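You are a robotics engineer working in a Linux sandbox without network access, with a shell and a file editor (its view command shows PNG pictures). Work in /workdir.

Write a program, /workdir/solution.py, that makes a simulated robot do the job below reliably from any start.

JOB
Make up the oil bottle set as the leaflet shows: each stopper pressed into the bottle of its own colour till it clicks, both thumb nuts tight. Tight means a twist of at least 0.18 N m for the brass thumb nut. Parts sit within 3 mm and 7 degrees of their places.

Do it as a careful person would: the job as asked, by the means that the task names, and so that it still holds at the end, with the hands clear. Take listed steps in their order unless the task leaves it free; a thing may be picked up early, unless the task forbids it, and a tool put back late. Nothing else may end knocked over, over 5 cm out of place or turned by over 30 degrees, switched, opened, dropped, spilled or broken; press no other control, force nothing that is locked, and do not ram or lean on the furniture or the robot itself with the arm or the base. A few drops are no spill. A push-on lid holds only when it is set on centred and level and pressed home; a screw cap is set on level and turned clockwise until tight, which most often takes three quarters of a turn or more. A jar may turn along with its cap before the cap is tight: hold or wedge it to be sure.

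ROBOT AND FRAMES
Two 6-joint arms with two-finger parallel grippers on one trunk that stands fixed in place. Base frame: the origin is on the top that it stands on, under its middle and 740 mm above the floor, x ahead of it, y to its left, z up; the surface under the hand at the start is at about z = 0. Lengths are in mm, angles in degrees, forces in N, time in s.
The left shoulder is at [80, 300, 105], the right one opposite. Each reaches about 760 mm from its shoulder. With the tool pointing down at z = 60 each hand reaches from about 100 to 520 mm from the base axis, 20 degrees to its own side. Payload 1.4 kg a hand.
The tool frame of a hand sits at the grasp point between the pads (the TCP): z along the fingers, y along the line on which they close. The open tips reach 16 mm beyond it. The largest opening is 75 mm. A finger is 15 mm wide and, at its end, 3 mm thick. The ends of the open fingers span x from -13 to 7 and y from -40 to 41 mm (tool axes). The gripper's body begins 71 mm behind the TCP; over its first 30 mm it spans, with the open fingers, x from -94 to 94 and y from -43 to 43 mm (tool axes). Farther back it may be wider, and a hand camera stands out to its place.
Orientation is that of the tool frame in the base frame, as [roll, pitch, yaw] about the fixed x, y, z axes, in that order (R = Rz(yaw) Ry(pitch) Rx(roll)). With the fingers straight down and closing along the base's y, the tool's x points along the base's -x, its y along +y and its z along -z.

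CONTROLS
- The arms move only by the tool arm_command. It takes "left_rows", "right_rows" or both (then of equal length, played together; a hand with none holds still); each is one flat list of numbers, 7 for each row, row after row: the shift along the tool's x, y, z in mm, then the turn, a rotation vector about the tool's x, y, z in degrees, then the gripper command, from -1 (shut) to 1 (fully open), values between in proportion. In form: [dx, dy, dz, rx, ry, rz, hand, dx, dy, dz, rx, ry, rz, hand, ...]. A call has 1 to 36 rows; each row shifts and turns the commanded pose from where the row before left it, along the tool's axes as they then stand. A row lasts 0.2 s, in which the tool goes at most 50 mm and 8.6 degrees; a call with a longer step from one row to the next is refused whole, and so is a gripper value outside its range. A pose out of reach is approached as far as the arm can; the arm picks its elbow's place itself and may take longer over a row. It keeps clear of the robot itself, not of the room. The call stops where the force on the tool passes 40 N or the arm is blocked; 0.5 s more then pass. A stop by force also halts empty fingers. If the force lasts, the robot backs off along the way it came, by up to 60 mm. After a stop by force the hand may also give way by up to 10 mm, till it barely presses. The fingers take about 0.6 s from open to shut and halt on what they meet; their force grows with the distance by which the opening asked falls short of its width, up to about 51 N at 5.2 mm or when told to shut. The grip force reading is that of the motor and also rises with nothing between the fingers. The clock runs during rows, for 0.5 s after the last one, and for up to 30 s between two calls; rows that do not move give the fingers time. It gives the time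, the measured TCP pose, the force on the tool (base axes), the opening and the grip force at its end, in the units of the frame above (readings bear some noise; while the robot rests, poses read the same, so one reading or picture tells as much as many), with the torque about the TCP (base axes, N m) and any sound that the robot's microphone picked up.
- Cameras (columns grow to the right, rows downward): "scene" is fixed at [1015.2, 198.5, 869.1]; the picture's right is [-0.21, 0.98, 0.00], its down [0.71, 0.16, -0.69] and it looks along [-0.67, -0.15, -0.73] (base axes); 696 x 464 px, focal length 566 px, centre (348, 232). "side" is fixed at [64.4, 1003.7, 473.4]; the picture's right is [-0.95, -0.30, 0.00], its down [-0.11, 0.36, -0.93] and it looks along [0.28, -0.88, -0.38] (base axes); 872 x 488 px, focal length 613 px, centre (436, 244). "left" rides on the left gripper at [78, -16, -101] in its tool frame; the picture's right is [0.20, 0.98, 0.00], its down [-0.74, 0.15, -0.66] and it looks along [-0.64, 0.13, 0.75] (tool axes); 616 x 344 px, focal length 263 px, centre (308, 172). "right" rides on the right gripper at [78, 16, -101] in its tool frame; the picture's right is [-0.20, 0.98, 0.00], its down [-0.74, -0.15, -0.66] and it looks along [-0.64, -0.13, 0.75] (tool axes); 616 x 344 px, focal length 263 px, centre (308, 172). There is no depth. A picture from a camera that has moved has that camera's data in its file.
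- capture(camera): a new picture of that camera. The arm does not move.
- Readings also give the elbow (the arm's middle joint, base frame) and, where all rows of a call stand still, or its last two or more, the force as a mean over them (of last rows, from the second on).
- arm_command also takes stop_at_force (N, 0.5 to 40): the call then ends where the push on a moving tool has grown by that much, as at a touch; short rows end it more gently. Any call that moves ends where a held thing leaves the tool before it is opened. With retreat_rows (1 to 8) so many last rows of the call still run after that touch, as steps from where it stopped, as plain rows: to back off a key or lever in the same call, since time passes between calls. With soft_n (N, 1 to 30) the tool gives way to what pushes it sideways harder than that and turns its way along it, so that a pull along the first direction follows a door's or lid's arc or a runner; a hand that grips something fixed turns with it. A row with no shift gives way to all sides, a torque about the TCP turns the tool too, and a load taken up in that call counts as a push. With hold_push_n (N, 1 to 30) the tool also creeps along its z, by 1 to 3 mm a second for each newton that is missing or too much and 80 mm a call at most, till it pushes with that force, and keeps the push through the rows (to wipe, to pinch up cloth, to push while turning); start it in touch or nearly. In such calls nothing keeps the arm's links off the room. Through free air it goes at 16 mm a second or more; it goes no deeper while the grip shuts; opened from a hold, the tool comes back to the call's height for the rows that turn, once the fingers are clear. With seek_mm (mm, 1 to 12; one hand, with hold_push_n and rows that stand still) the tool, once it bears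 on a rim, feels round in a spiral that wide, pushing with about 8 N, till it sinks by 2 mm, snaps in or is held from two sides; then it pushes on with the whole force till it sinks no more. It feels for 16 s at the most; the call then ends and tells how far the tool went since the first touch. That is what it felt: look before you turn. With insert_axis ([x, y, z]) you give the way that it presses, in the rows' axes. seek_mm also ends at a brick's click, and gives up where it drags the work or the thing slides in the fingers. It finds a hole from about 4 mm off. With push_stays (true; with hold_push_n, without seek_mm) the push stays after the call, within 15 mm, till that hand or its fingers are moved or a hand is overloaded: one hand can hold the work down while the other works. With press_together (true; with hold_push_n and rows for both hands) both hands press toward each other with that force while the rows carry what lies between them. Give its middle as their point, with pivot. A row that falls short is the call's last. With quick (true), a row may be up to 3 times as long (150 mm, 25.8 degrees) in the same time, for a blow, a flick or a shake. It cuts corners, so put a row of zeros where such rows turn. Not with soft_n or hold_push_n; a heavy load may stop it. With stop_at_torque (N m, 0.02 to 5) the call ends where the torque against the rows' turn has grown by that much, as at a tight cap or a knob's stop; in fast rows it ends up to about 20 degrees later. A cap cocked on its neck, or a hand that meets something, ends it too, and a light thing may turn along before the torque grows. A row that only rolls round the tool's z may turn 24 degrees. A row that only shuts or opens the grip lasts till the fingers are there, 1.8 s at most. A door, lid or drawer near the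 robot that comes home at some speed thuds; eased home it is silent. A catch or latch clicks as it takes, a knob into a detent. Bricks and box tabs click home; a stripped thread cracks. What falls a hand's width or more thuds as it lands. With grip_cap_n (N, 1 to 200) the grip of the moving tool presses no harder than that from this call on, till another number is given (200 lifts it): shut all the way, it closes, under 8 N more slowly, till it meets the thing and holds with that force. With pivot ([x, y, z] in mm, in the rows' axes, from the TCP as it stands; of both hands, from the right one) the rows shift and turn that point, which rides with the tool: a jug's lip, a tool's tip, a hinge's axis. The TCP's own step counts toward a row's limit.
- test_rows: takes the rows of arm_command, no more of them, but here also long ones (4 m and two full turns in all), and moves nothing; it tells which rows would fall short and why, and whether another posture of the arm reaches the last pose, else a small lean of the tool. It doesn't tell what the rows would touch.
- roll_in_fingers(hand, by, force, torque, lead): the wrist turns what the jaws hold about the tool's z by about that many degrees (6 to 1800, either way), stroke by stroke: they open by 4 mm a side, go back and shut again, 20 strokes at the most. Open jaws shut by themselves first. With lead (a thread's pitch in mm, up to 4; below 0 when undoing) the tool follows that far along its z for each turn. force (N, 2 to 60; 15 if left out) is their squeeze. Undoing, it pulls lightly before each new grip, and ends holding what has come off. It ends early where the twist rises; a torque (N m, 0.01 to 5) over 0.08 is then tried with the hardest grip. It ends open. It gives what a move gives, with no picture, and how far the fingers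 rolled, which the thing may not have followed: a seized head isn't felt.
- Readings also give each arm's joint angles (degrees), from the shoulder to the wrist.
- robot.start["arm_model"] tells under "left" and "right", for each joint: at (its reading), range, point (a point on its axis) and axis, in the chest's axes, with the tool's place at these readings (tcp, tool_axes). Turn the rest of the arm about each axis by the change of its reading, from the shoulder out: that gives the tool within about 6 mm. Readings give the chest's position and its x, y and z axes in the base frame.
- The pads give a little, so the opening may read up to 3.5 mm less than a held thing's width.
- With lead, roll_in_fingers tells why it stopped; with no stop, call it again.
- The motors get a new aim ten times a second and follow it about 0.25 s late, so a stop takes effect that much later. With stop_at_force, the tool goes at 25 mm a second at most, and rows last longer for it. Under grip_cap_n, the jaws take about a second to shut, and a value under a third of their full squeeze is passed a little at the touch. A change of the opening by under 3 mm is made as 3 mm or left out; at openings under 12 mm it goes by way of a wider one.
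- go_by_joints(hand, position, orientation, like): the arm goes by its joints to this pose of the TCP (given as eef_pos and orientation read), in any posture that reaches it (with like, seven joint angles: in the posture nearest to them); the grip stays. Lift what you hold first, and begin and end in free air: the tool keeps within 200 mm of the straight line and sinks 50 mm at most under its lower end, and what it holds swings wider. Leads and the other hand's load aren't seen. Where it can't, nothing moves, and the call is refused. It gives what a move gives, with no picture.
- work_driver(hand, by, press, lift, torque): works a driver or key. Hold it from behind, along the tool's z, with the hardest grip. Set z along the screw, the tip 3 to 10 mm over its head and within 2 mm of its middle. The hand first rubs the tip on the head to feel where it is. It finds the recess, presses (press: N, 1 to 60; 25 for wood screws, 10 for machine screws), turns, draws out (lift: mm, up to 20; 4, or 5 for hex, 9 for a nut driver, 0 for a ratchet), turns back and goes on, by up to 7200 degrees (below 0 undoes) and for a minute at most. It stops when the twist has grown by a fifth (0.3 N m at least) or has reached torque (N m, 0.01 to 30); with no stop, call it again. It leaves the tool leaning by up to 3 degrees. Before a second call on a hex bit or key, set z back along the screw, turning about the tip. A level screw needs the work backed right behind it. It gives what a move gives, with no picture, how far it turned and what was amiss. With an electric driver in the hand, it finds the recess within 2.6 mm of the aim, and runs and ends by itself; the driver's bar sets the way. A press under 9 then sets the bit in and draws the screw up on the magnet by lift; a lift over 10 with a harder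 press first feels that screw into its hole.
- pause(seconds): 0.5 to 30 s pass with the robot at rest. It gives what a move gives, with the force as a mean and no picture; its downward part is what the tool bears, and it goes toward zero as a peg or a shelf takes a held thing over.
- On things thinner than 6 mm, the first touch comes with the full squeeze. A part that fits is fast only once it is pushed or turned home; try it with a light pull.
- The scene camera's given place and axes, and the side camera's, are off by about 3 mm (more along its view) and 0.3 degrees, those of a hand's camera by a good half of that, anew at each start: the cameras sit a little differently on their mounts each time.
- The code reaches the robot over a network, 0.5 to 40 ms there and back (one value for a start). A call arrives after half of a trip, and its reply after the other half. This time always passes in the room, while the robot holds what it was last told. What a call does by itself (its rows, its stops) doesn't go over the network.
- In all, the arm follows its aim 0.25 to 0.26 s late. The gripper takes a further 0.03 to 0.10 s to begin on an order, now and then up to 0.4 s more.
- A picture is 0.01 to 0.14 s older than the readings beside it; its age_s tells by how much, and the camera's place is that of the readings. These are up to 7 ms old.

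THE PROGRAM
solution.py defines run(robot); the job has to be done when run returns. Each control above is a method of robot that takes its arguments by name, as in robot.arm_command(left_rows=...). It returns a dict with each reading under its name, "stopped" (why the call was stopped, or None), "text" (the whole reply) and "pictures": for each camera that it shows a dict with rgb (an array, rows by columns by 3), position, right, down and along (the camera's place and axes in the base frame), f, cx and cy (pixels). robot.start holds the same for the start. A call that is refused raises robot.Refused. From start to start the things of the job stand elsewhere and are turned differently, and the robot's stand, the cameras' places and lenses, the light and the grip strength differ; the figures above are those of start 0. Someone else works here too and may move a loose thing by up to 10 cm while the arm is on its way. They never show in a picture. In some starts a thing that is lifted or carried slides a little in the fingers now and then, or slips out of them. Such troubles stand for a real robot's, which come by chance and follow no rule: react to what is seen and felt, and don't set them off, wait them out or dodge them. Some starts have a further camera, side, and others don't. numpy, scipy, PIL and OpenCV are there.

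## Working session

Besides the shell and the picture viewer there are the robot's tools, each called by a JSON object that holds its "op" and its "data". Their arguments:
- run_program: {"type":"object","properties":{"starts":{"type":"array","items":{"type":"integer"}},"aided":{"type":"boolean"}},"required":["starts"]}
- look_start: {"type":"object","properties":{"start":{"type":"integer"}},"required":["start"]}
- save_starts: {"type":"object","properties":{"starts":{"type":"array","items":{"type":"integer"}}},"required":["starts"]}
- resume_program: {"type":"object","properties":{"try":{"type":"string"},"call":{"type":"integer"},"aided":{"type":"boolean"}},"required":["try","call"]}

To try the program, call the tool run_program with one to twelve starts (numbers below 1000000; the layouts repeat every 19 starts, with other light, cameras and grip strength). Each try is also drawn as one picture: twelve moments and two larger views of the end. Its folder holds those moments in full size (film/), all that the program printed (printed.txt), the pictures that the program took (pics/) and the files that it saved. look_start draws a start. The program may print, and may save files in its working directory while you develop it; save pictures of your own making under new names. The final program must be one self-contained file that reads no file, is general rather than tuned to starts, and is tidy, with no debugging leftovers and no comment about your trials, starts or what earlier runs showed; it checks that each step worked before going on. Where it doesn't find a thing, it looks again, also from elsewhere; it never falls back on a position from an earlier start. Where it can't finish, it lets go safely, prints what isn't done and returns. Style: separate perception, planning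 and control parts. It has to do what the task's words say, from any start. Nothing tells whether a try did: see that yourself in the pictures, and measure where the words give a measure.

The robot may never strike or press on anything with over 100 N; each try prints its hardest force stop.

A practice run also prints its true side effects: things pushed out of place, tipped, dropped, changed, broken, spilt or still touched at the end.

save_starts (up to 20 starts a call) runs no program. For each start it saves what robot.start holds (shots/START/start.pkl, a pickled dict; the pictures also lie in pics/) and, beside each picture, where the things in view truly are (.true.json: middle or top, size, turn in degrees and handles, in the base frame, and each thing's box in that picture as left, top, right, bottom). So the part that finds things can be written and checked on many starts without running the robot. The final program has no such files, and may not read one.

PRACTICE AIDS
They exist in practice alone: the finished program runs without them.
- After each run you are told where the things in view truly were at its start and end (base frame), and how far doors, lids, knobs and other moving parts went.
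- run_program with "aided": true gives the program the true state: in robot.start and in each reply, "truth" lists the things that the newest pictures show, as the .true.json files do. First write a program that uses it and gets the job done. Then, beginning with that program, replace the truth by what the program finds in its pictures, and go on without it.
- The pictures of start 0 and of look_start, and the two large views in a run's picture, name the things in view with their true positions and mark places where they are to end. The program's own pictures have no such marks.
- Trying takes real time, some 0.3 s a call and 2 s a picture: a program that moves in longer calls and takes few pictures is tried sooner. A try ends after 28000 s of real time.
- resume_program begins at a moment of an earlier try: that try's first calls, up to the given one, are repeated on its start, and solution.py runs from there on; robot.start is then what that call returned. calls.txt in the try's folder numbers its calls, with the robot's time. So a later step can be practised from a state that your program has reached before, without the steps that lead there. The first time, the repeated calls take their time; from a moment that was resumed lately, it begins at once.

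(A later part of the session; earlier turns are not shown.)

```bash
cd /workdir; cat src/g_quest.py
```

```text
# ======================================================================
# Planning: grasps and seats
# ======================================================================
POINTING_DOWN = frame(np.diag([-1.0, 1.0, -1.0]))


def holding(point, tilt, depth, spin=0):
    """The tool's pose in a thing's axes, when a point of the thing lies so deep between the pads.
    It is spun about the thing's z and tilted about the line on which the fingers close (above
    zero lifts the camera's side)."""
    return (shift(*point) @ turn(2, spin * RAD) @ POINTING_DOWN @ turn(1, tilt * RAD)
            @ shift(1, 0, -depth))


class Grasps:
    """The ways to hold a kind of thing.

    spare: the gap on each side of it while the fingers are open.
    lift: how far the hand goes straight up from it."""

    def __init__(self, kind, width, spare, lift, depth, points, spins, tilts, cost):
        self.kind, self.spare, self.lift = kind, spare, lift
        self.turns = turn(2, np.arange(kind.turns) * 2 * np.pi / kind.turns)
        self.tools, self.costs, self.widths = np.zeros((0, 4, 4)), np.zeros(0), np.zeros(0)
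        body = hand_balls(1, width + 2 * spare)
        for point, spin, tilt in itertools.product(points, spins, tilts):
            tool = holding(point, tilt, depth, spin)
            if (kind.distance(carry(tool, body[:, :3])) - body[:, 3]).min() > min(spare - 1, 4):
                self.add(tool, cost(point, tilt), width)

    def add(self, tool, cost, width):
        self.tools = np.concatenate([self.tools, tool[None]])
        self.costs, self.widths = np.r_[self.costs, cost], np.r_[self.widths, width]


@functools.cache
def grasps_of(name):
    kind, sort = KINDS[name], name.split()[-1]
    tilts = range(-50, 31, 5)

    def upright(point, tilt):
        return (tilt / 35) ** 2 + (min(tilt + 15, 0) / 16) ** 2

    if sort == "divider":
        points = [(x, 0, 50) for x in (-48, -44, -40, -36, -20, 20, 36, 40, 44, 48)]
        return Grasps(kind, 2 * kind.halves[0, 1], 8, 26, 6, points, [0], tilts[2:],
                      lambda point, tilt: (tilt / 30) ** 2 + (point[0] / 35) ** 2)
    if sort == "bottle":
        return Grasps(kind, 23.6, 8, 34, 2, [(0, 0, 114)], range(0, 90, 15), tilts[::2], upright)
    if sort == "collar":
        return Grasps(kind, 39.8, 6, 24, 8, [(0, 0, 7.5)], [0], tilts, upright)
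    if sort == "nut":
        return Grasps(kind, 25, 7, 24, 8, [(0, 0, 11)], [0], tilts,
                      lambda point, tilt: (tilt / 50) ** 2)
    if sort == "handle":
        points = [(x, 0, 7) for x in (-30, 0, 30)]
        return Grasps(kind, 22, 7, 24, 7, points, [0], range(-50, 41, 5),
                      lambda point, tilt: (tilt / 50) ** 2 + (point[0] / 40) ** 2)
    if sort == "stopper":
        grasps = Grasps(kind, 26.2, 7, 30, 6, [(0, 0, 8)], [0], range(-150, 151, 6),
                        lambda point, tilt: min(((tilt + 20) / 50) ** 2, 3))
        for end in (-1, 1):
            grasps.add(shift(z=1) @ turn(0, end * np.pi / 2) @ shift(1, 0, -7), 5, 34)
        return grasps
    points = [(x, y, 34) for x in (-45, -24, 24, 45) for y in (-62.5, 62.5)]
    return Grasps(kind, 11, 8, 34, 2, points, [0], tilts,
                  lambda point, tilt: (tilt / 40) ** 2 + (point[0] / 30) ** 2)


def stand_costs(space, tools, lift, least=1):
    """How awkward it is to bring the tool straight down to these poses from so high above."""
    costs = np.full(tools.shape[:-2], np.inf)
    open_to = (tools[..., 2, 2] < -0.15) & (np.abs(tools[..., 2, 1]) < 0.6)
    tools, heights = tools[open_to], np.linspace(0, lift, int(lift / 25) + 2)
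    joints = space.arm.joints_to(moved(tools, heights[:, None, None] * UP))
    room = joint_room(joints).min(0)
    clearance = np.where(room > (0.9 + 0.3 * least) * RAD, FAR, -99.0)
    for level in joints:
        left = clearance > least
        clearance[left] = np.minimum(clearance[left], space.clearance(level[left]))
    costs[open_to] = np.where(clearance > least, 12 * np.exp(-clearance.clip(-9) / 5)
                              + 12 * np.exp(-room.clip(0) / (2.5 * RAD)) + 14 * tools[:, 2, 1] ** 2, np.inf)
    return costs


class Seat:
    """Where a thing of some name belongs: a pose in its support's axes, or on the table.

    gates: the heights over that pose at which it has to find its way into something.
    play: how far it may be off sideways there.
    early: how far above that pose the fingers have to let it go.
    beside: other things that help to see where it is."""

    def __init__(self, name, support, pose, gates=(), play=3.0, early=0, beside=()):
        self.name, self.support, self.pose, self.beside = name, support, pose, beside
        self.gates, self.play, self.early = gates, play, early
        self.lift = max(gates, default=20) + 5
        self.holder, self.fast, self.turned = None, False, 0.0

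    def is_filled(self):
        return bool(self.holder and self.holder.found and self.holder.parent is self.support)

    def is_done(self):
        return self.is_filled() and (self.fast or not self.name.endswith(("stopper", "nut")))

    def place(self, layout=None):
        """The seated thing's pose in the room."""
        if self.support is None:
            return self.pose
        return (layout[self.support] if layout else self.support.where()) @ self.pose

    def lowest(self, layout=None):
        return moved(self.place(layout), self.early * UP)


CELLS = {"black": (29.5, 30), "green": (-29.5, 30), "blue": (29.5, -30), "white": (-29.5, -30)}


def seats_of(world):
    """The seats in the order of the leaflet; the caddy's label faces along its -y."""
    caddy, bottles = world["caddy"], [world[colour + " bottle"] for colour in COLOURS]
    return [Seat("pale divider", caddy, shift(z=9), [36], 0.4, 14),
            Seat("dark divider", caddy, shift(z=9) @ turn(2, np.pi / 2), [56, 36, 28], 0.6),
            *[Seat(colour + " bottle", caddy, shift(*CELLS[colour], 9), [56, 36], 1.5)
              for colour in COLOURS],
            *[Seat("collar", bottle, shift(z=94.5), [33.5], 1.2, 4) for bottle in bottles],
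            *[Seat(colour + " stopper", bottle, shift(z=128), [16], 1.2)
              for colour, bottle in zip(COLOURS, bottles)],
            Seat("handle", caddy, shift(z=184.2), [25], 0.8),
            *[Seat("nut", caddy, shift(x, 0, 203), [6.2], 0.4, 0, [world["handle"]]) for x in STUDS]]


# ======================================================================
# Planning: which arm takes what where
# ======================================================================
Move = collections.namedtuple("Move", "cost arm thing hold width spare seat")
NO_MOVE = Move(np.inf, *[None] * 6)
NARROW = 3.5
DETOUR = 9.0
OUT_OF_THE_WAY = shift(z=-999)


def cheapest(moves):
    return min(moves, key=lambda move: move.cost, default=NO_MOVE)


def is_loose(thing):
    """Whether a thing is one of the parts that may stand anywhere on the table."""
    return thing.name.split()[-1] in ("bottle", "collar", "nut", "stopper")


class Planner:
    """Plans on a layout: the things' poses, as they are or as they might be."""

    def __init__(self, world, layout=None, reserved=()):
        self.world, self.arms, self.reserved = world, list(world.arms.values()), list(reserved)
        self.layout = layout or {thing: thing.where() for thing in world.things if thing.met}

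    def after(self, thing, pose):
        return Planner(self.world, {**self.layout, thing: pose}, self.reserved)

    def obstacles(self, but=None):
        return [(thing.kind, pose) for thing, pose in self.layout.items()
                if thing is not but and but not in thing.carriers()]

    def space(self, arm, opening, but=None, company=False):
        """An arm's room among all things but one, the other arm being parked; in company, with
        that thing in the hand and the other arm where it is."""
        load = (but.kind, but.pose) if company and but else None
        return Space(self.world, arm, self.obstacles(but), opening, load, company)

    def stands(self, arm, thing, pose, lift, spare, usable=True, least=1):
        """For each way to hold a thing at a pose: the least cost, and the tool in its axes."""
        grasps = grasps_of(thing.name)
        holds = grasps.turns[None] @ grasps.tools[:, None]
        costs = np.full(holds.shape[:2], np.inf)
        for width in set(grasps.widths[usable & (grasps.widths > 0)]):
            chosen = usable & (grasps.widths == width)
            costs[chosen] = stand_costs(self.space(arm, width + 2 * spare, thing),
                                        pose @ holds[chosen], lift, least)
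        return costs.min(1), holds[np.arange(len(holds)), costs.argmin(1)]

    def picks(self, arm, thing):
        """The costs, holds and spare openings for picking a thing up, narrow in a tight place."""
        grasps, pose = grasps_of(thing.name), self.layout[thing]
        costs, holds = self.stands(arm, thing, pose, grasps.lift, grasps.spare)
        tight, others = self.stands(arm, thing, pose, grasps.lift, NARROW, costs > 8, -1.5)
        narrow = tight + 4 < costs
        return (np.where(narrow, tight + 4, costs) + grasps.costs + 3 * thing.fumbles[arm],
                np.where(narrow[:, None, None], others, holds),
                np.where(narrow, NARROW, grasps.spare))

    def settings(self, arm, thing, seat, usable=True):
        """The cost of seating a thing, for each way to hold it."""
        return self.stands(arm, thing, seat.lowest(self.layout), seat.lift - seat.early, NARROW,
                           usable)[0]

    def direct(self, thing, seat, picks=None):
        """The best move by which one arm takes a thing to a seat."""
        moves = []
        for arm in self.arms:
            costs, holds, spares = picks[arm] if picks else self.picks(arm, thing)
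            costs = costs + self.settings(arm, thing, seat, np.isfinite(costs))
            best = costs.argmin()
            moves.append(Move(costs[best], arm, thing, holds[best],
                              grasps_of(thing.name).widths[best], spares[best], seat))
        return cheapest(moves)

    def spots(self, thing, centre, count):
        """Free seats on the table for a thing, well apart, those near a place first."""
        places = np.mgrid[130:481:20, -440:441:20, 12:13].reshape(3, -1).T
        room = np.min([kind.distance(carry(inverse(pose), places))
                       for kind, pose in self.obstacles(thing) + self.reserved], 0)
        room -= np.linalg.norm(thing.kind.bounds[:, :2], axis=1).max()
        feet = cdist(places[:, :2], [(60, 300), (60, -300), (-60, 0)]).min(1)
        costs = np.linalg.norm(places[:, :2] - centre, axis=1) / 60 + 14 * np.exp(-room / 22)
        costs[(room < 12) | (feet < 190)] = np.inf
        rests = thing.kind.rests
        yaws = np.arange(0, 360 / (1 if len(rests) > 1 else thing.kind.turns), 30) * RAD
        poses = [turn(2, yaw) @ rest for yaw in yaws for rest in rests]
        seats = []
        while len(seats) < count * len(poses) and np.isfinite(costs.min()):
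            place = places[costs.argmin()]
            costs += 4 * ramp(np.linalg.norm(places - place, axis=1), 110, 0) + 9 * (places == place).all(1)
            seats += [Seat(thing.name, None, shift(*place[:2]) @ pose) for pose in poses]
        return seats

    def onward(self, thing, seat):
        """A function that tells the cost of taking a thing from a spot to its seat."""
        grasps = grasps_of(thing.name)
        ends = {arm: self.settings(arm, thing, seat) + grasps.costs for arm in self.arms}

        def cost(spot):
            return min((end + self.stands(arm, thing, spot.pose, grasps.lift, grasps.spare,
                                          np.isfinite(end))[0]).min() for arm, end in ends.items())
        return cost

    def relay(self, thing, seat, centre=(300, 0)):
        """The best move that sets a thing on the table where it is easier to take to its seat."""
        picks, best = {arm: self.picks(arm, thing) for arm in self.arms}, NO_MOVE
        least = min(costs.min() for costs, _, _ in picks.values())
        if not np.isfinite(least):
            return best
        onward = self.onward(thing, seat) if seat else lambda spot: 0
        spots = self.spots(thing, centre, 10)
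        for k, spot in enumerate(spots):
            if k > 0.3 * len(spots) and best.cost < least + DETOUR + 13:
                break
            move = self.direct(thing, spot, picks)
            cost = move.cost + DETOUR + 3 * k / len(spots)
            if cost < best.cost:
                best = cheapest([best, move._replace(cost=cost + onward(spot))])
        return best

    def next_move(self, things, seat):
        best = cheapest([self.direct(thing, seat) for thing in things])
        if best.cost > DETOUR + 5:
            best = cheapest([best] + [self.relay(thing, seat) for thing in things])
        return best

    def setting(self, arm, thing, seat, least=-3):
        """The cost of seating a thing as it is held, and the best turn about its own z."""
        turns = grasps_of(thing.name).turns
        costs = stand_costs(self.space(arm, arm.opening + 2 * NARROW, thing),
                            seat.lowest() @ turns @ inverse(thing.pose), seat.lift - seat.early, least)
        return costs.min(), turns[costs.argmin()]

    def regrip(self, thing):
        """The best move that takes hold of a thing where it is."""
        moves = []
        for arm in self.arms:
            costs, holds, spares = self.picks(arm, thing)
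            best = costs.argmin()
            moves.append(Move(costs[best], arm, thing, holds[best],
                              grasps_of(thing.name).widths[best], spares[best], None))
        return cheapest(moves)

    def swing(self, nut):
        """The move that takes hold of a nut on its stud for the longest clockwise stroke,
        and the angle of that stroke."""
        angles, best = np.arange(72) * 5 * RAD, (NO_MOVE, 0)
        for arm, tilt in itertools.product(self.arms, (-25, -30, -35, -40, -45)):
            holds = turn(2, -angles) @ holding((0, 0, 11.5), tilt, 9)
            space, tools = self.space(arm, 37, nut), self.layout[nut] @ holds
            costs = stand_costs(space, moved(tools, -2 * UP), 6, 2)
            for start in np.flatnonzero(np.isfinite(stand_costs(space, tools, 24))):
                count = np.argmin(np.roll(np.isfinite(costs), -start))
                cost = np.roll(costs, -start)[:count].sum() / max(count, 1) / 3 + 200 / (count + 0.1)
                if count > 3 and cost + 3 * nut.fumbles[arm] < best[0].cost:
                    best = (Move(cost + 3 * nut.fumbles[arm], arm, nut, holds[start], 25, 6, None),
                            angles[count - 1])
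        return best

    def resting_place(self, arm, thing, seat=None):
        """A spot on the table for a held thing, from where it can go on to its seat; or None."""
        onward = self.onward(thing, seat) if seat else lambda spot: 0
        spots = self.spots(thing, (300, 60 * arm.side), 10)
        costs = np.array([self.setting(arm, thing, spot, 1)[0] for spot in spots])
        costs = [cost + min(onward(spot), 50) if np.isfinite(cost) else cost
                 for cost, spot in zip(costs, spots)]
        return spots[np.argmin(costs)] if np.isfinite(min(costs, default=np.inf)) else None

    def outlook(self, seats, cleared=(), limit=np.inf):
        """How awkward it will be to fill these seats, once some things have been cleared away."""
        planner, total = self, 0.0
        spare = [thing for thing in self.layout if self.world["caddy"] not in thing.carriers()]
        for thing in cleared:
            planner = planner.after(thing, OUT_OF_THE_WAY)
        for seat in seats:
            thing = next((thing for thing in spare if thing.name == seat.name), None)
            if thing and total < limit:
                spare.remove(thing)
                grasps = grasps_of(seat.name)
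                picks = [grasps.costs if thing in cleared else planner.picks(arm, thing)[0]
                         for arm in self.arms]
                relayed = grasps.costs + np.min(picks) + DETOUR * (1 if is_loose(thing) else 4)
                if "stopper" in seat.name:
                    relayed[np.abs(grasps.tools[:, 2, 2]) > np.cos(40 * RAD)] = np.inf
                total += min(90, *[(planner.settings(arm, thing, seat) + np.minimum(costs, relayed)).min()
                                   for arm, costs in zip(self.arms, picks)])
                planner = planner.after(thing, seat.place(planner.layout))
        return total

    def in_the_way(self, pose, margin):
        """The things that would be closer than a margin to the caddy at this pose."""
        ground = carry(pose, np.mgrid[-94:95:23.5, -68:69:17, 6:7].reshape(3, -1).T)
        return [thing for thing, place in self.layout.items() if thing.name != "caddy"
                and thing.kind.distance(carry(inverse(place), ground)).min() < margin]

    def caddy_stands(self, count):
        """Poses for the caddy that promise to suit both arms, and what has to make way there."""
        x, y, yaw = np.mgrid[210:421:20, -200:181:20, 0:180:10].reshape(3, -1)
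        costs = 0
        for arm in self.arms:
            askew = np.abs(wrapped(yaw - np.arctan2(y - 300 * arm.side, x - 60) / RAD, 180))
            far = np.hypot(x - 60, y - 300 * arm.side)
            costs += np.minimum((np.maximum(far - 340, 0) / 35) ** 2 + (np.minimum(far - 270, 0) / 25) ** 2
                                + ((askew - 45) / 14) ** 2, 16)
        backs = inverse(frame(None, np.c_[x, y, 0 * x]) @ turn(2, yaw * RAD))
        for thing, pose in self.layout.items():
            if thing.name not in ("caddy", "leaflet") and not thing.carriers():
                points = carry(backs, carry(pose, thing.kind.balls[:, :3]))[..., :2]
                gap = np.linalg.norm(np.maximum(np.abs(points) - (94, 68), 0), axis=-1)
                gap = (gap - thing.kind.balls[:, 3]).min(1)
                costs += ramp(gap, 45, 15) * 4 if is_loose(thing) else ramp(gap, 60, 15) * 4 + 99 * (gap < 15)
        for _ in range(count):
            best = costs.argmin()
            costs += 5 * ramp(np.hypot(np.hypot(x - x[best], y - y[best]),
                                       3 * wrapped(yaw - yaw[best], 180)), 90, 0)
            pose = inverse(backs[best])
            yield pose, self.in_the_way(pose, 16)

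    def better_stand(self, seats):
        """A seat on the table to which the caddy should be moved first; None if it stands well."""
        caddy = self.world["caddy"]
        best, least = None, self.outlook(seats) - DETOUR
        picks = {arm: self.picks(arm, caddy) for arm in self.arms}
        for pose, blockers in self.caddy_stands(14):
            cleared = Planner(self.world, {**self.layout, **dict.fromkeys(blockers, OUT_OF_THE_WAY)})
            total = cleared.direct(caddy, Seat("caddy", None, pose), picks).cost + DETOUR * len(blockers)
            if total < least and all(is_loose(thing) for thing in blockers):
                if np.cos(yaw_of(pose) - yaw_of(self.layout[caddy])) < 0:
                    pose = pose @ turn(2, np.pi)
                total += self.after(caddy, pose).outlook(seats, blockers, least - total)
                if total < least:
                    best, least = Seat("caddy", None, pose), total
        return best

    def viewpoint(self, arm, points, near, distance, opening=75, held=None, lowest=0):
        """Joint angles not far from `near` at which the hand's camera sees these points well."""
        random = np.random.default_rng(self.world.pictures_taken)
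        joints = near + random.normal(size=(6000, 6)) / JOINT_WEIGHTS * random.uniform(0, 0.5, (6000, 1))
        joints = joints[joint_room(joints) > 2 * RAD]
        camera, tools = self.world.cameras[arm.name], arm.tool_at(joints)
        backs = inverse(tools @ camera.pose)
        seen = carry(backs, points.mean(0))
        costs = (2 * joint_distance(joints, near) + 9 * (tools[:, 2, 3] < lowest)
                 + 2 * np.abs(np.log(np.linalg.norm(seen, axis=1) / distance))
                 + 3 * np.linalg.norm((unit(seen) - unit((0, -0.1, 1))) * (0.6, 1, 1), axis=1))
        space = self.space(arm, opening, held)
        if held:
            space = Space(self.world, arm, self.obstacles(held), opening, (held.kind, held.pose), False)
        if space.most_lean:
            costs += 9 * (space.lean(joints) > space.most_lean - 3 * RAD)
        best = np.argsort(costs)[:250]
        best = best[space.clearance(joints[best]) > 32][:25]
        lens = camera.lens(opening)
        others = [thing for thing, pose in self.layout.items()
                  if np.median(thing.kind.distance(carry(inverse(pose), points))) > 2]
        for k in best:
            shown = carry(backs[k], points)
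            things = [(thing.kind, inverse(camera.pose) @ held.pose if thing is held
                       else backs[k] @ self.layout[thing]) for thing in others]
            costs[k] += 6 * (1 - np.mean(lens.shows(shown) & unhidden(shown, things)))
        return joints[best[costs[best].argmin()]] if len(best) else None
```

```bash
cd /workdir; cat src/f_world.py src/g_plan.py
```

```text
# ======================================================================
# Perception: finding and following the things
# ======================================================================
TABLE_LOW, TABLE_HIGH = np.array([-80, -760]), np.array([680, 760])
GROUND = np.mgrid[-60:681:20, -680:681:20, 8:9].reshape(3, -1).T
MAST = chain_of_balls((0, 0, 20), (0, 0, 700), 22, 32) + np.outer(np.arange(22) < 3, (0, 0, 0, 24))


class Thing(Node):
    """A thing on the table.  Its freedom is the covariance of the way that it can be nudged,
    its leeway how many times that a seat or the fingers allow."""

    def __init__(self, belief, name):
        super().__init__(belief, None, np.eye(4), np.zeros((6, 6)))
        self.name, self.kind = name, KINDS[name]
        self.found, self.met, self.credit, self.leeway = False, False, 0.0, 0
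        self.freedom, self.fumbles = np.zeros((6, 6)), collections.Counter()

    def middle(self):
        return carry(self.where(), self.kind.middle)

    def carriers(self):
        """The things that it rests on or in, from the lowest up."""
        return self.parent.carriers() + [self.parent] if isinstance(self.parent, Thing) else []

    def points(self):
        """Some points all over it, in the room."""
        return carry(self.where(), (3 * self.kind.bounds + self.kind.middle) / 4)

    def telling(self, covariance):
        """A covariance without the spin that doesn't show on a round thing."""
        shows = np.array([1, 1, self.kind.turns < 24, 1, 1, 1])
        return covariance * np.outer(shows, shows)

    def put(self, parent, pose, covariance, freedom, leeway=10):
        self.belief.reset(self, parent, pose, self.telling(covariance))
        self.found = self.met = True
        self.credit, self.freedom, self.leeway = 1.0, self.telling(freedom), leeway


def level_spread(pose, degrees, millimetres):
    """A covariance in a pose's axes, from standard deviations along those of the room."""
    back = adjoint(frame(pose[:3, :3].T))
    return back @ spread(np.array(degrees), np.array(millimetres)) @ back.T


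def sliding(pose, degrees=1.0, millimetres=1.0):
    return level_spread(pose, (0, 0, degrees), (millimetres, millimetres, 0))


class World:
    """The robot's picture of its table."""

    def __init__(self, robot):
        self.robot, self.belief = robot, Belief()
        self.arms = {name: Arm(self.belief, name, robot.start) for name in SIDES}
        self.cameras = {name: Camera(self.belief, data, self.arms.get(name))
                        for name, data in robot.start["pictures"].items()}
        names = ["caddy", "rack", "rest", "block", "leaflet", "pale divider", "dark divider", "handle",
                 *[colour + " bottle" for colour in COLOURS], *["collar"] * 4, *["nut"] * 2,
                 *[colour + " stopper" for colour in COLOURS]]
        self.things = [Thing(self.belief, name) for name in names]
        self.pictures_taken, self.picture, self.blanks = 0, None, []
        self.coverage = np.zeros(len(GROUND))

    def __getitem__(self, name):
        return self.named(name)[0]

    def named(self, name):
        return [thing for thing in self.things if thing.name == name]

    def known(self):
        return [thing for thing in self.things
                if thing.found and all(carrier.found for carrier in thing.carriers())]

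    def riders(self, thing):
        return [other for other in self.things if other.found and thing in other.carriers()]

    def read(self, readings):
        for arm in self.arms.values():
            arm.read(readings)

    def fence(self):
        """The corners of the ground that the arms stay over."""
        places = np.array([(580, -400), (0, 600)] + [thing.middle()[:2] for thing in self.known()
                                                     if thing.name != "leaflet"])
        return (-220, places[:, 1].min() - 130), places.max(0) + (70, 150)

    def robot_balls(self, arm, joints=None):
        middles, radii = arm_balls(arm.side, arm.bent(arm.joints if joints is None else joints),
                                   hand_balls(arm.side, round(arm.opening)))
        return np.c_[middles, radii]

    def photograph(self, name):
        camera = self.cameras[name]
        picture = camera.develop(self.robot.capture(camera=name)["pictures"][name])
        balls = np.vstack([MAST] + [self.robot_balls(arm)[:LINK_COUNT - 4 if arm is camera.parent else None]
                                    for arm in self.arms.values()])
        picture.balls = np.c_[carry(inverse(camera.where()), balls[:, :3]), 0.85 * balls[:, 3]]
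        self.pictures_taken += 1
        return picture

    def faces(self, name, thing):
        """Whether a thing lies within a camera's picture."""
        camera = self.cameras[name]
        return Lens(camera.data, []).shows(carry(inverse(camera.where()), thing.points())).any()

    def scenery(self, picture, but=()):
        """The kinds of the known things and their poses in a picture's axes."""
        back = inverse(picture.camera.where())
        return [(thing.kind, back @ thing.where()) for thing in self.known() if thing not in but]

    def register(self, picture):
        """Brings a poorly known camera pose near the truth by all known things at once."""
        pose, covariance = self.belief.expect(None, picture.camera)
        if np.trace(covariance[:3, :3]) < (0.9 * RAD) ** 2:
            return
        seen = self.scenery(picture)
        whole = Contour(picture, KINDS["nut"].shape, shift(z=-100))
        for thing, (kind, place) in zip(self.known(), seen):
            others = [other for other in seen if other[1] is not place]
            whole.absorb(Contour(picture, kind.shape, place, others, int(kind.size / 2)), place)
        if len(whole) > 80:
            found, score = search(whole, np.eye(4), covariance, 3000)
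            fit = Fit(whole, found, np.eye(4), covariance, (5, 4, 3))
            if score > 0.35:
                step = step_between(fit.pose, np.eye(4))
                rough = fit.information / 30
                self.belief.observe(None, picture.camera, nudged(pose, step), rough)

    def follow(self, picture, thing, nudges=(0, 3)):
        """Fits a known thing to a picture, if need be allowing that it was nudged by some mm.
        Gives the fit where it is seen, False where it is missing, None without a good view."""
        pose, covariance = self.belief.expect(picture.camera, thing)
        riders = self.riders(thing)
        still = self.scenery(picture, [thing, *riders])

        def contour_at(place):
            change = place @ inverse(thing.where())
            others = still + [(rider.kind, change @ rider.where()) for rider in riders]
            return Contour(picture, thing.kind.shape, place, others)

        contour = contour_at(pose)
        close = len(contour) and np.linalg.norm(carry(pose, contour.points), axis=1).min() < 170
        if len(contour) < 20 or contour.share < 0.12 and not (close and thing.name == "caddy"):
            return None
        if contour.share < 0.12:
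            nudges = (0, 2)
        if thing.parent is not None:
            leeway = 0 if picture.is_far_from(thing) else thing.leeway
            nudges = sorted({min(nudge, leeway) for nudge in nudges})
        theories = [(0, nudge) for nudge in nudges]
        if thing.kind.turns == 4 and not thing.carriers():
            theories += [(spin, nudges[-1] / 2) for spin in (15, -15, 30, -30, 45)]
        best, merit = None, 0.5
        for spin, nudge in theories:
            prior = pose @ turn(2, spin * RAD)
            extra = thing.freedom * nudge ** 2 + spread((0, 0, 7 if spin else 0), 0)
            drawn = contour_at(prior) if spin else contour
            if len(drawn) < 20:
                continue
            start = search(drawn, prior, covariance + extra, 1200 + int(60 * nudge))[0]
            if np.abs(drawn.drawn(start)[0] - drawn.drawn(prior)[0]).max() > 4:
                drawn = contour_at(start)
            if len(drawn) < 20:
                continue
            fit = Fit(drawn, start, prior, covariance + extra)
            worth = fit.matched - 0.006 * fit.surprise - 0.06 * np.log1p(nudge) - 0.07 * bool(spin)
            if worth > merit and fit.length > 8 + nudge and fit.painted() > 0.15:
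                best, merit = (fit, spin, extra), worth
            if merit > 0.78:
                break
        if best is None:
            return False if contour.share > 0.45 else None
        fit, spin, extra = best
        if spin:
            self.belief.recast(thing, turn(2, spin * RAD))
        self.belief.loosen(thing, extra + thing.freedom * 0.003)
        self.belief.observe(picture.camera, thing, *fit.measurement())
        return fit

    def look(self, name, *focus, extras=2, nudges=(0, 3)):
        """Takes a picture and follows these things in it, after some large ones that steady
        the camera's pose.  Gives what `follow` says of each."""
        picture = self.photograph(name)
        self.register(picture)
        back, sizes = inverse(picture.camera.where()), {}
        for thing in self.known():
            points = carry(back @ thing.where(), (thing.kind.bounds + thing.kind.middle) / 2)
            if thing not in focus and thing.parent is None and thing.name != "leaflet":
                sizes[thing] = picture.shows(points).mean() * thing.kind.size / np.linalg.norm(points[0])
        for thing in sorted(sizes, key=sizes.get, reverse=True)[:extras]:
            if sizes[thing] > 0.1:
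                self.follow(picture, thing, (0,))
        self.picture, fits = picture, {}
        for thing in focus:
            base = fits.get((thing.carriers() or [None])[0], True)
            trusted = base or base is None and not picture.is_far_from(thing)
            fits[thing] = self.follow(picture, thing, nudges) if trusted else None
        return list(fits.values())

    def guesses(self, picture, kind, shape, rest, near):
        """Poses, in the room, at which a kind of thing roughly matches a picture; best first."""
        camera, (mark, paint) = picture.camera.where(), kind.mark
        blur = 2 if kind.size < 100 else 4
        pixels = np.argwhere(picture.blurred(paint, blur)[::blur + 1, ::blur + 1].T > 0.2) * (blur + 1)
        rays = picture.rays(pixels) @ camera[:3, :3].T
        mark = carry(rest, mark)
        places = camera[:3, 3] + rays * (mark[2] - camera[2, 3]) / np.minimum(rays[:, 2:], -1e-3)
        far = TABLE_HIGH + (150 if kind is KINDS["leaflet"] else 0, 0)
        keep = ((places[:, :2] > TABLE_LOW) & (places[:, :2] < far)).all(1)
        if near is not None:
            keep &= np.linalg.norm(places[:, :2] - near[:2], axis=1) < near[2]
        back, others = inverse(camera), self.scenery(picture)
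        keep[keep] = picture.shows(carry(back, places[keep]))
        keep[keep] = unhidden(carry(back, places[keep]), others)
        places, tiles = places[keep], pixels[keep] // (24 * blur) @ (1, 100)
        upright = rest[2, 2] > 0.99
        yaws = np.arange(0, 360 / kind.turns if upright else 360, 30 if blur == 2 else 12) * RAD
        if kind is KINDS["leaflet"]:
            yaws = np.arange(-126, -50, 6) * RAD
        found = []
        for tile in np.unique(tiles):
            best = (0.15, None)
            for yaw in yaws:
                poses = moved(turn(2, yaw) @ moved(rest, -mark), places[tiles == tile])
                contour = Contour(picture, shape, back @ poses[len(poses) // 2], most=50)
                if contour.share > 0.3:
                    scores = contour.scores(back @ poses, blur) * contour.share ** 0.3
                    best = max(best, (scores.max(), poses[scores.argmax()]), key=lambda item: item[0])
            if best[1] is not None:
                found.append(best)
        return [pose for _, pose in sorted(found, key=lambda item: -item[0])]

    def find(self, picture, name, near=None):
        """Looks over a picture, or near a place (x, y, radius), for the missing things of a name."""
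        missing, kind = [thing for thing in self.named(name) if not thing.found], KINDS[name]
        if not missing:
            return
        camera, doubt = self.belief.expect(None, picture.camera)
        shape, fits = kind.shape if missing[0].met else kind.loaded, []
        riders = [(rider.kind, inverse(missing[0].where()) @ rider.where())
                  for rider in self.riders(missing[0])]
        for rest in kind.rests:
            for guess in self.guesses(picture, kind, shape, rest, near)[:len(missing) + 3]:
                pose = inverse(camera) @ guess
                back = adjoint(inverse(pose))
                wide = sliding(guess, 10 if kind.size < 100 else 5, 6) + back @ doubt @ back.T
                start = search(Contour(picture, shape, pose), pose, wide)[0]
                others = self.scenery(picture) + [(rider, start @ place) for rider, place in riders]
                contour = Contour(picture, shape, start, others)
                if len(contour) > 20 and contour.share > (0.2 if riders else 0.35):
                    fit = Fit(contour, start, pose, wide)
                    score = contour.scores(fit.pose[None], 1)[0]
                    if fit.matched > 0.6 and fit.painted() > 0.35 and score > 0.5 and fit.length > 10:
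                        fits.append((score * contour.share ** 0.3, guess, fit))
        for _, guess, fit in sorted(fits, key=lambda item: -item[0]):
            place = camera @ fit.pose
            refuted = fit.pose[2, 3] > 400 and any(
                blank == name and np.linalg.norm(place[:2, 3] - at[:2]) < 18 for blank, at in self.blanks)
            if missing and not refuted and self.is_vacant(kind, place):
                missing.sort(key=lambda thing: np.linalg.norm(thing.middle() - place[:3, 3]))
                self.admit(missing.pop(0), guess, picture, fit)

    def is_vacant(self, kind, pose):
        points = carry(pose, np.vstack([kind.middles, (kind.bounds + kind.middle) / 2]))
        return all(thing.kind.distance(carry(inverse(thing.where()), points)).min() > -1
                   for thing in self.known()) and np.hypot(*pose[:2, 3]) > 60

    def admit(self, thing, guess, picture, fit):
        """Takes a thing that was found, and what it carries, into the filter."""
        lying, before, met = guess[2, 2] < 0.99, thing.where(), thing.met
        doubt = level_spread(guess, 2.0 if lying else 0.05, 0.6 if lying else 0.05)
        thing.put(None, guess, sliding(guess, 30, 50) + doubt, sliding(guess, 50 / thing.kind.size))
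        self.belief.observe(picture.camera, thing, *fit.measurement())
        if met and thing.kind.turns == 2 and dot(before[:3, 0], thing.pose[:3, 0]) < 0:
            self.belief.recast(thing, turn(2, np.pi))
        for name, at in () if met else thing.kind.carries:
            self[name].put(thing, shift(*at), spread((1.5, 0.1, 0.4), (0.8, 0.6, 0.2)),
                           spread((1, 0.1, 0.3), (1, 0.5, 0.1)))

    def lose(self, thing):
        """Notes that a thing isn't where it was taken to be; it stays an obstacle on the table."""
        fallen = thing.parent is not None
        self.belief.hand_over(thing, None)
        thing.found = False
        if fallen:
            thing.pose = moved(thing.pose, -UP * carry(thing.pose, thing.kind.bounds)[:, 2].min())
        self.coverage *= ramp(np.linalg.norm(GROUND - thing.middle(), axis=1), 120, 400)

    def judge(self, thing, fit):
        """Keeps count of how often a thing was seen and missed, and gives it up if need be."""
        if fit is not None:
            thing.credit = min(thing.credit + 1, 3) if fit else thing.credit - 1.2
        if thing.credit < 0:
            self.lose(thing)

    def recheck(self, picture, thing, fit):
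        """Looks afresh for a thing on the table that a near picture doesn't show as expected."""
        if fit is None or thing.parent is not None or fit and fit.matched > 0.75:
            return bool(fit)
        thing.found = False
        self.find(picture, thing.name, (*thing.middle()[:2], 25 if fit else 140))
        if not thing.found and not fit:
            self.blanks.append((thing.name, thing.where()[:3, 3]))
            self.lose(thing)
        thing.found |= bool(fit)
        return thing.found

    def inspect(self, name):
        """Takes a picture, checks all known things in it and looks for the missing ones."""
        self.look(name, extras=3)
        picture, fits = self.picture, {}
        for thing in self.known():
            if all(fits.get(carrier) for carrier in thing.carriers()[:1]):
                fits[thing] = self.follow(picture, thing, (0, 3, 12, 45)[:4 if thing.kind.size > 150 else 2])
                if thing.parent is None:
                    self.judge(thing, fits[thing])
        for thing in {thing.name: thing for thing in self.things}.values():
            if thing.met or thing.name not in ("pale divider", "dark divider", "handle"):
                self.find(picture, thing.name)
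        seen = carry(inverse(picture.camera.where()), GROUND)
        sharpness = np.minimum(picture.focal / np.linalg.norm(seen, axis=1), 1) ** 2
        self.coverage += sharpness * (picture.shows(seen) & unhidden(seen, self.scenery(picture)))
        return picture

    def unseen_place(self):
        """The middle of the part of the table where missing things most likely lie."""
        likely = np.exp(-((np.abs(GROUND[:, :2] - (340, 0)) / (330, 600)) ** 4).sum(1))
        for thing in self.things:
            if thing.met and not thing.found:
                likely += 8 * np.exp(-(np.linalg.norm((GROUND - thing.middle())[:, :2], axis=1) / 90) ** 2)
        for thing in self.known():
            likely *= thing.kind.distance(carry(inverse(thing.where()), GROUND)) > 4
        likely *= np.exp(-4 * self.coverage) * (np.hypot(GROUND[:, 0], GROUND[:, 1]) > 60)
        nearness = np.exp(-(cdist(GROUND, GROUND) / 90) ** 2)
        weights = likely * nearness[(nearness @ likely).argmax()]
        return GROUND[np.argsort(-weights)[:14]]

    def label_votes(self, picture):
        """Above zero if the picture shows the caddy's label along its -y, below zero if along +y."""
        caddy, votes = self["caddy"], 0.0
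        pose = self.belief.between(picture.camera, caddy)[0]
        others = self.scenery(picture, [caddy])
        for side in (-1, 1):
            redness = []
            for xs in ((-15, -9, -3, 3, 9, 15), (-46, -40, -34, 34, 40, 46)):
                points = carry(pose, [(x, 68.5 * side, z) for x in xs for z in (23, 26, 29)])
                facing = dot(unit(points), pose[:3, 1] * side) < -0.2
                points = points[facing & picture.shows(points) & unhidden(points, others)]
                if len(points) > 5:
                    tones = sample(picture.tones(), picture.project(points)[None])[0]
                    redness.append(np.median(tones[:, 1] + 0.5 * tones[:, 2]))
            if len(redness) == 2:
                votes -= side * np.clip((redness[0] - redness[1] - 0.2) / 0.15, -1, 1)
        return votes
# ======================================================================
# Planning: room to move in, and ways through it
# ======================================================================
FAR = 45.0
JOINT_WEIGHTS = np.array([1.0, 1.0, 0.9, 0.6, 0.5, 0.35])


class Space:
    """The room that an arm has, with its fingers so far open and a load (kind, pose in the tool).

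    Obstacles are pairs of kind and pose."""

    def __init__(self, world, arm, obstacles, opening, load=None, company=True):
        self.arm, self.load, self.opening = arm, load, round(opening)
        self.most_lean = load[0].most_lean * RAD if load else 0
        self.held = hand_balls(arm.side, self.opening)
        self.tips = LINK_COUNT + np.flatnonzero(self.held[:, 2] > -10)
        if load:
            balls = load[0].balls
            self.held = np.vstack([self.held, np.c_[carry(load[1], balls[:, :3]), balls[:, 3]]])
        self.obstacles = [(kind, inverse(pose), carry(pose, kind.bounds)) for kind, pose in obstacles]
        other = next(other for other in world.arms.values() if other is not arm)
        balls = world.robot_balls(other, None if company else parking(other.side))
        balls[LINK_COUNT:, 3] += 15
        self.balls = [MAST, np.vstack([foot_balls(other.side), balls[:LINK_COUNT], balls[LINK_COUNT::2]])]
        self.low, self.high = world.fence()

    def clearance(self, joints):
        """How far the arm stays from everything at these readings, up to FAR."""
        shape, joints = joints.shape[:-1], joints.reshape(-1, 6)
        result = np.full(len(joints), -99.0)
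        usable = np.flatnonzero(joint_room(joints) > 0)
        for part in np.array_split(usable, len(usable) // 500 + 1) if len(usable) else ():
            result[part] = self.gaps(joints[part]).min(1)
        return np.minimum(result, FAR).reshape(shape)

    def gaps(self, joints):
        """The clearance of each ball of the arm, for each set of readings."""
        middles, radii = arm_balls(self.arm.side, self.arm.bent(joints), self.held)
        middles = carry(self.arm.base(), middles)
        gaps = middles[..., 2] - radii
        gaps[:, self.tips] += 10
        walls = np.minimum(middles[..., :2] - self.low, self.high - middles[..., :2]).min(-1)
        gaps = np.minimum(gaps, walls - radii + 15)
        low, high = middles - (radii + FAR)[:, None], middles + (radii + FAR)[:, None]
        lowest, highest = low.min(1), high.max(1)

        def near(points):
            least, most = points.min(0), points.max(0)
            rows = np.flatnonzero(((lowest < most) & (highest > least)).all(1))
            row, ball = np.nonzero(((low[rows] < most) & (high[rows] > least)).all(2))
            return rows[row], ball

        for kind, back, bounds in self.obstacles:
            at = near(bounds)
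            gaps[at] = np.minimum(gaps[at], kind.distance(carry(back, middles[at])) - radii[at[1]])
        for balls in self.balls:
            at = near(np.vstack([balls[:, :3] - balls[:, 3:], balls[:, :3] + balls[:, 3:]]))
            apart = (cdist(middles[at], balls[:, :3]) - balls[:, 3]).min(1)
            gaps[at] = np.minimum(gaps[at], apart - radii[at[1]] - 10)
        own = np.concatenate([np.tile(foot_balls(self.arm.side)[:, :3], (len(joints), 1, 1)),
                              middles[:, :5]], 1)
        bulk = LINK_COUNT + np.flatnonzero(self.held[:, 3] > 4)
        apart = np.linalg.norm(middles[:, bulk, None] - own[:, None], axis=-1).min(-1)
        gaps[:, bulk] = np.minimum(gaps[:, bulk], apart - radii[bulk] - 36)
        return np.c_[gaps, 4 + 2 * room_to_itself(self.arm.side, joints, self.opening)]

    def lean(self, joints):
        """By how much the load leans from upright."""
        return np.arccos(np.clip(self.arm.tool_at(joints)[..., 2, :3] @ self.load[1][:3, 2], -1, 1))


def joint_distance(first, second):
    return np.linalg.norm((first - second) * JOINT_WEIGHTS, axis=-1)


LIFTS = np.array([(0, -1, 0, 0, 0, 0), (0, 0, -1, 0, 0, 0), (0, -1, 0.7, 0, 0, 0),
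                  (0, -0.4, -0.8, 1.2, 0, 0)])


def within_range(joints, room=0.1 * RAD):
    return np.clip(joints, JOINT_LOW + room, JOINT_HIGH - room)


def stations(start, goal, count, width):
    """Joint angles that a way might pass: some lifted off its ends, and some at random."""
    random = np.random.default_rng(count)
    lifts = np.vstack([LIFTS * size * RAD for size in (5, 11, 19, 30)])
    part = np.clip(random.uniform(-0.3, 1.3, (count, 1)), 0, 1)
    scatter = random.normal(size=(count, 6)) * random.uniform(0, width * RAD, (count, 1))
    scatter += LIFTS[random.integers(0, 4, count)] * random.uniform(0, 2 * width * RAD, (count, 1))
    return within_range(np.vstack([start + lifts, goal + lifts,
                                   start + (goal - start) * part + scatter]), 1.5 * RAD)


def find_way(space, start, goal):
    """Waypoints in joint space that lead to the goal with room to spare; None if none is found."""
    ends = np.array([start, goal])
    at_ends = space.gaps(ends)
    at_ends = np.minimum(at_ends - 1, at_ends * 0.8)
    least_room = min(joint_room(ends).min(), 0) - 0.1 * RAD
    most_lean = max(space.most_lean, space.lean(ends).max() + 2 * RAD) if space.most_lean else 0

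    def want(joints, margin):
        """How much room is lacking at each of these joint angles; near the ends less will do."""
        away = joint_distance(joints[:, None], ends)[..., None] / RAD
        lack = (np.minimum(margin, (at_ends + 0.6 * away).min(1)) - space.gaps(joints)).max(1)
        lack = np.maximum(lack, (least_room - joint_room(joints)) / RAD)
        return np.maximum(lack, (space.lean(joints) - most_lean) / RAD) if most_lean else lack

    for margin, count, width in ((22, 0, 0), (22, 200, 14), (15, 600, 25), (9, 900, 30), (4, 999, 15)):
        nodes = stations(start, goal, count, width)
        nodes = np.vstack([ends, nodes[want(nodes, margin + 4) < 0][:160]])
        lengths = joint_distance(nodes[:, None], nodes)
        costs, checked = lengths + 0.08, set()
        for _ in range(100):
            total, before = dijkstra(costs, indices=0, return_predecessors=True)
            if not np.isfinite(total[1]):
                break
            route = [1]
            while route[0] != 0:
                route.insert(0, before[route[0]])
            for edge in sorted(set(zip(route[:-1], route[1:])) - checked):
                joints = np.linspace(*nodes[list(edge)], int(lengths[edge] / (1.5 * RAD)) + 3)
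                lack = want(joints, margin)
                if lack.max() > 0:
                    away = joint_distance(nodes, joints[lack.argmax()])
                    costs += 0.15 * (away[:, None] + away < 1.02 * lengths)
                    costs[edge] = costs[edge[::-1]] = np.inf
                    break
                checked.add(edge)
            else:
                return nodes[route[1:]]
    return None


def parking(side):
    """Joint angles at which an arm is high out of the other one's way."""
    return np.array([20 * side, -25, -25, -10, 0, 0]) * RAD


def lookout(side):
    """Joint angles from which the hand's camera overlooks its side of the table."""
    return np.array([10 * side, -46, 16, -4, -30 * side, 90 * side]) * RAD
```

```bash
cd /workdir; python dev/lt.py 033_start24 360 372; for f in sm lt th ov rp dbg; do echo "## $f"; cat dev/$f.py; done
```

```text
361 left 36 663.0 [339.7, 301.4, 140.6] op 74.8 0.0 F [-2.4, -0.3, -1.5] [0.06, 0.01, -0.07] None [] 
362 left 17 666.9 [339.7, 358.0, 80.4] op 74.8 0.0 F [0.4, 0.3, 1.0] [-0.03, 0.02, -0.02] None [] 
364 left 4 668.6 [340.3, 358.2, 80.2] op 39.7 0.0 F [0.5, 0.0, -1.1] [0.01, 0.01, 0.01] None [] 
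365 left 4 670.0 [354.8, 363.4, 72.3] op 39.7 0.1 F [0.1, 0.5, -0.5] [0.0, 0.04, 0.0] None [] 
367 left 13 673.2 [354.2, 362.3, 50.1] op 39.7 0.0 F [-0.1, -0.2, -0.6] [0.01, 0.01, 0.03] None [] 
369 left 10 675.9 [354.4, 363.3, 28.0] op 39.7 0.1 F [-0.7, -2.1, 2.2] [0.09, -0.01, 0.0] None [] 
371 left 7 677.9 [354.6, 362.9, 27.9] op 39.7 0.1 F [-0.5, 1.0, 2.6] [0.07, 0.03, 0.02] None [] 
372 left 4 679.2 [354.5, 362.2, 28.1] op 39.7 0.1 F [-0.2, -0.6, 0.5] [0.04, 0.0, -0.03] None [] 
## sm
"""short summary of runs: sm.py RUN"""
import sys,glob,re
for d in sorted(glob.glob('/workdir/runs/'+sys.argv[1]+'*')):
    out=[];last=''
    for l in open(d+'/say.txt'):
        t=l.split(None,3);m=t[3].strip() if len(t)>3 else ''
        if m.startswith('== fasten'): out.append('F'+m.split()[-3][0].upper()+m.split()[-1].split('.')[0])
        elif m.startswith('=='):
            x=re.match(r'== (.*) (left|right) ([\d.]+) to (\w+)',m);out.append('| '+''.join(w[:3] for w in x[1].split())+x[2][0].upper()+('>' if x[4]=='None' else ''))
        elif m.startswith('felt'): out.append('f')
        elif m.startswith('pressed') and 'snap' in m: out.append('s'+m.split()[1])
        elif m.startswith('released'):
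            v=[float(x) for x in re.search(r'\[(.*)\]',m)[1].split()]
            q=m.split('[')[0].split()[-1]
            if q in('False','None') or max(map(abs,v))>2.5: out.append('rel(%s,%s)'%(q,t[2]))
        elif m.startswith('SETBACK'): out.append('{%s%s %s}'%(t[1],t[2],m[8:]))
        elif m.startswith(('heard: t','heard: c','search','stand')) or 'out of reach' in m: out.append('<%s %s>'%(t[1],'cut:'+re.sub(r'.*?row \d+: ','',m)[:40] if 'out of reach' in m else m[:70]))
        if last.startswith('twist') and not m.startswith('twist'): out.append('T'+last.split()[3])
        last=m
    print(d.split('/')[-1],t[0]+'s',' '.join(out))
## lt
from rp import *
L=read_log(rundir(sys.argv[1]),False);a,b=int(sys.argv[2]),int(sys.argv[3])
for e in L:
    if a<=e['n']<=b and e['name']!='capture':
        r=e['r'];h='left' if 'left_rows' in e['kw'] else 'right'
        print(e['n'],h,len(e['kw'].get(h+'_rows',[]))//7,r['clock'],r[h+'_eef_pos'],'op',r[h+'_opening'],r[h+'_grip_force'],'F',r[h+'_force'],r[h+'_wrist_torque'],r['stopped'],[(k,v) for k,v in r.items() if 'sound' in k],[l for l in r['text'].split('\n') if not l.startswith(('left_','right_','chest','clock'))] if len(sys.argv)>4 else '')
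## th
"""history of true poses: th.py RUN key [from to]"""
from rp import *
L=read_log(rundir(sys.argv[1]),False);last=None;p=0;a,b=(int(sys.argv[3]),int(sys.argv[4])) if len(sys.argv)>3 else (0,1e9)
out=[]
for e in L:
    p+=e['name']=='capture'
    v=[(*map(int,t['centre']),int(t['yaw']),t['tilt']) for t in e['r'].get('truth') or [] if sys.argv[2] in t['name']]
    if v and (last is None or len(v)!=len(last) or np.abs(np.array(v)-np.array(last)).max()>1) and a<=e['n']<=b: out.append('#%d p%d %s'%(e['n'],p,' '.join(str(x).replace(' ','') for x in v)));last=v
print(' | '.join(out))
## ov
import sys,glob,cv2,numpy as np
run=sorted(glob.glob('/workdir/runs/'+sys.argv[1]+'*'))[-1];ids=eval(sys.argv[2]);S=float(sys.argv[3]) if len(sys.argv)>3 else .5
c=eval(sys.argv[4]) if len(sys.argv)>4 else None;ims=[]
for i in ids:
    im=cv2.imread(f'{run}/ov/{i}.jpg')
    if im is None: continue
    if c: t=im[:28,:c[2]-c[0]];im=np.vstack([t,im[c[1]:c[3],c[0]:c[2]]])
    else: im=cv2.resize(im,(1232,688))
    ims.append(cv2.resize(im,None,fx=S,fy=S,interpolation=cv2.INTER_AREA))
n=max(1,min(len(ims),1900//ims[0].shape[1]));ims+=[ims[0]*0]*(-len(ims)%n)
cv2.imwrite('/workdir/v/a.jpg',np.vstack([np.hstack(ims[k:k+n]) for k in range(0,len(ims),n)]))
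## rp
from dbg import *
from rec import read_log
import glob,dbg
class Fake:
    Refused=Exception
    def __init__(s,L,n): s.L=L;s.i=n;s.start=L[0]['r'];s.n=n
    def __getattr__(s,name):
        def call(**kw):
            s.i+=1;s.n+=1;e=s.L[s.i];assert e['name']==name,(e['name'],name,s.i);r=dict(e['r'])
            r['pictures']={k:{**p,'rgb':cv2.imdecode(p['rgb'],1)} for k,p in r['pictures'].items()};return r
        return call
def rundir(run): return sorted(glob.glob('/workdir/runs/'+run+'*'))[-1]
def restore(run,step):
    d=rundir(run);L=read_log(d,False);p=glob.glob(f'{d}/state_*_{step}.pkl')[0];n=int(os.path.basename(p).split('_')[1])
    i=[j for j,e in enumerate(L) if e['n']==n];F=Fake(L,i[-1] if i else 0);S['r']=F;k=load_state(p,F)
    os.makedirs('/tmp/rp',exist_ok=True);os.chdir('/tmp/rp');lib.say=lambda *a:print('#%d p%d'%(F.n,k.world.pictures_taken),*[fm(x) for x in a]);return k
def aims(run):
    L=read_log(rundir(run),False);W={h:Arm(Belief(),h,L[0]['r']) for h in SIDES};A={h:W[h].reading.copy() for h in SIDES};out=[]
    for e in L[1:]:
        if e['name']!='arm_command': continue
        for h in SIDES:
            if h+'_rows' in e['kw']:
                Q=[]
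                for r in np.reshape(e['kw'][h+'_rows'],(-1,7)): A[h]=nudged(A[h],np.r_[r[3:6]*RAD,r[:3]]);Q.append(joints_for(SIDES[h],A[h]))
                W[h].read(e['r']);out.append((e['n'],h,np.array(Q),joints_for(SIDES[h],W[h].reading),W[h].force,W[h].torque,e['r']))
                if e['r']['stopped']: A[h]=W[h].reading.copy()
    return out
## dbg
from dv import *
import lib,os
from rec import Recorder
T0=time.time();S={'w':None,'r':None}
def fm(a): return '['+' '.join('%.1f'%v for v in a)+']' if isinstance(a,np.ndarray) else str(a)
def say(*a):
    if not a: return
    with open('say.txt','a') as f: f.write('%d #%d p%d '%(time.time()-T0,S['r'].n,S['w'].pictures_taken if S['w'] else 0)+' '.join(fm(x) for x in a)+'\n')
lib.say=say;lib.DEG=DEG
_look=World.look
def look(s,name,*focus,**k):
    S['w']=s;r=_look(s,name,*focus,**k);p=s.picture;os.makedirs('ov',exist_ok=True);it=[]
    for t,f in zip(focus,r):
        T=s.belief.between(p.camera,t)[0];it.append((Contour(p,t.kind.shape,T,s.scenery(p,[t])),T,(0,255,255) if f else (255,0,0)))
    im=overlay(p,it,2);cv2.putText(im,'p%d '%s.pictures_taken+' '.join('%s %s'%(t.name,'%.2f'%f.matched if f else f) for t,f in zip(focus,r)),(5,22),0,.7,(255,255,0),2)
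    cv2.imwrite('ov/%d.jpg'%s.pictures_taken,im[...,::-1],[1,85]);return r
World.look=look
def wrap(robot):
    S['r']=Recorder(robot);return S['r']
def save_state(k,name):
    r=k.world.robot;k.world.robot=None;pic=k.world.__dict__.pop('picture',None)
    for h in k.crew.values(): h.hand.robot=None
    kinds=[t.kind for t in k.world.things]
    for t in k.world.things: t.kind=None
    pickle.dump(k,open(f'state_{r.n}_{name}.pkl','wb'))
    for t,x in zip(k.world.things,kinds): t.kind=x
    k.world.robot=r;k.world.picture=pic
    for h in k.crew.values(): h.hand.robot=r
def load_state(path,r):
    k=pickle.load(open(path,'rb'));k.world.robot=r;r.n=int(os.path.basename(path).split('_')[1]);S['w']=k.world;k.world.picture=None
    for t in k.world.things: t.kind=KINDS[t.name]
    for h in k.crew.values(): h.hand.robot=r
    return k
def tr(key):
    return [(t['centre'],t['yaw'],t['tilt']) for t in S['r'].truth or [] if key in t['name']]
```

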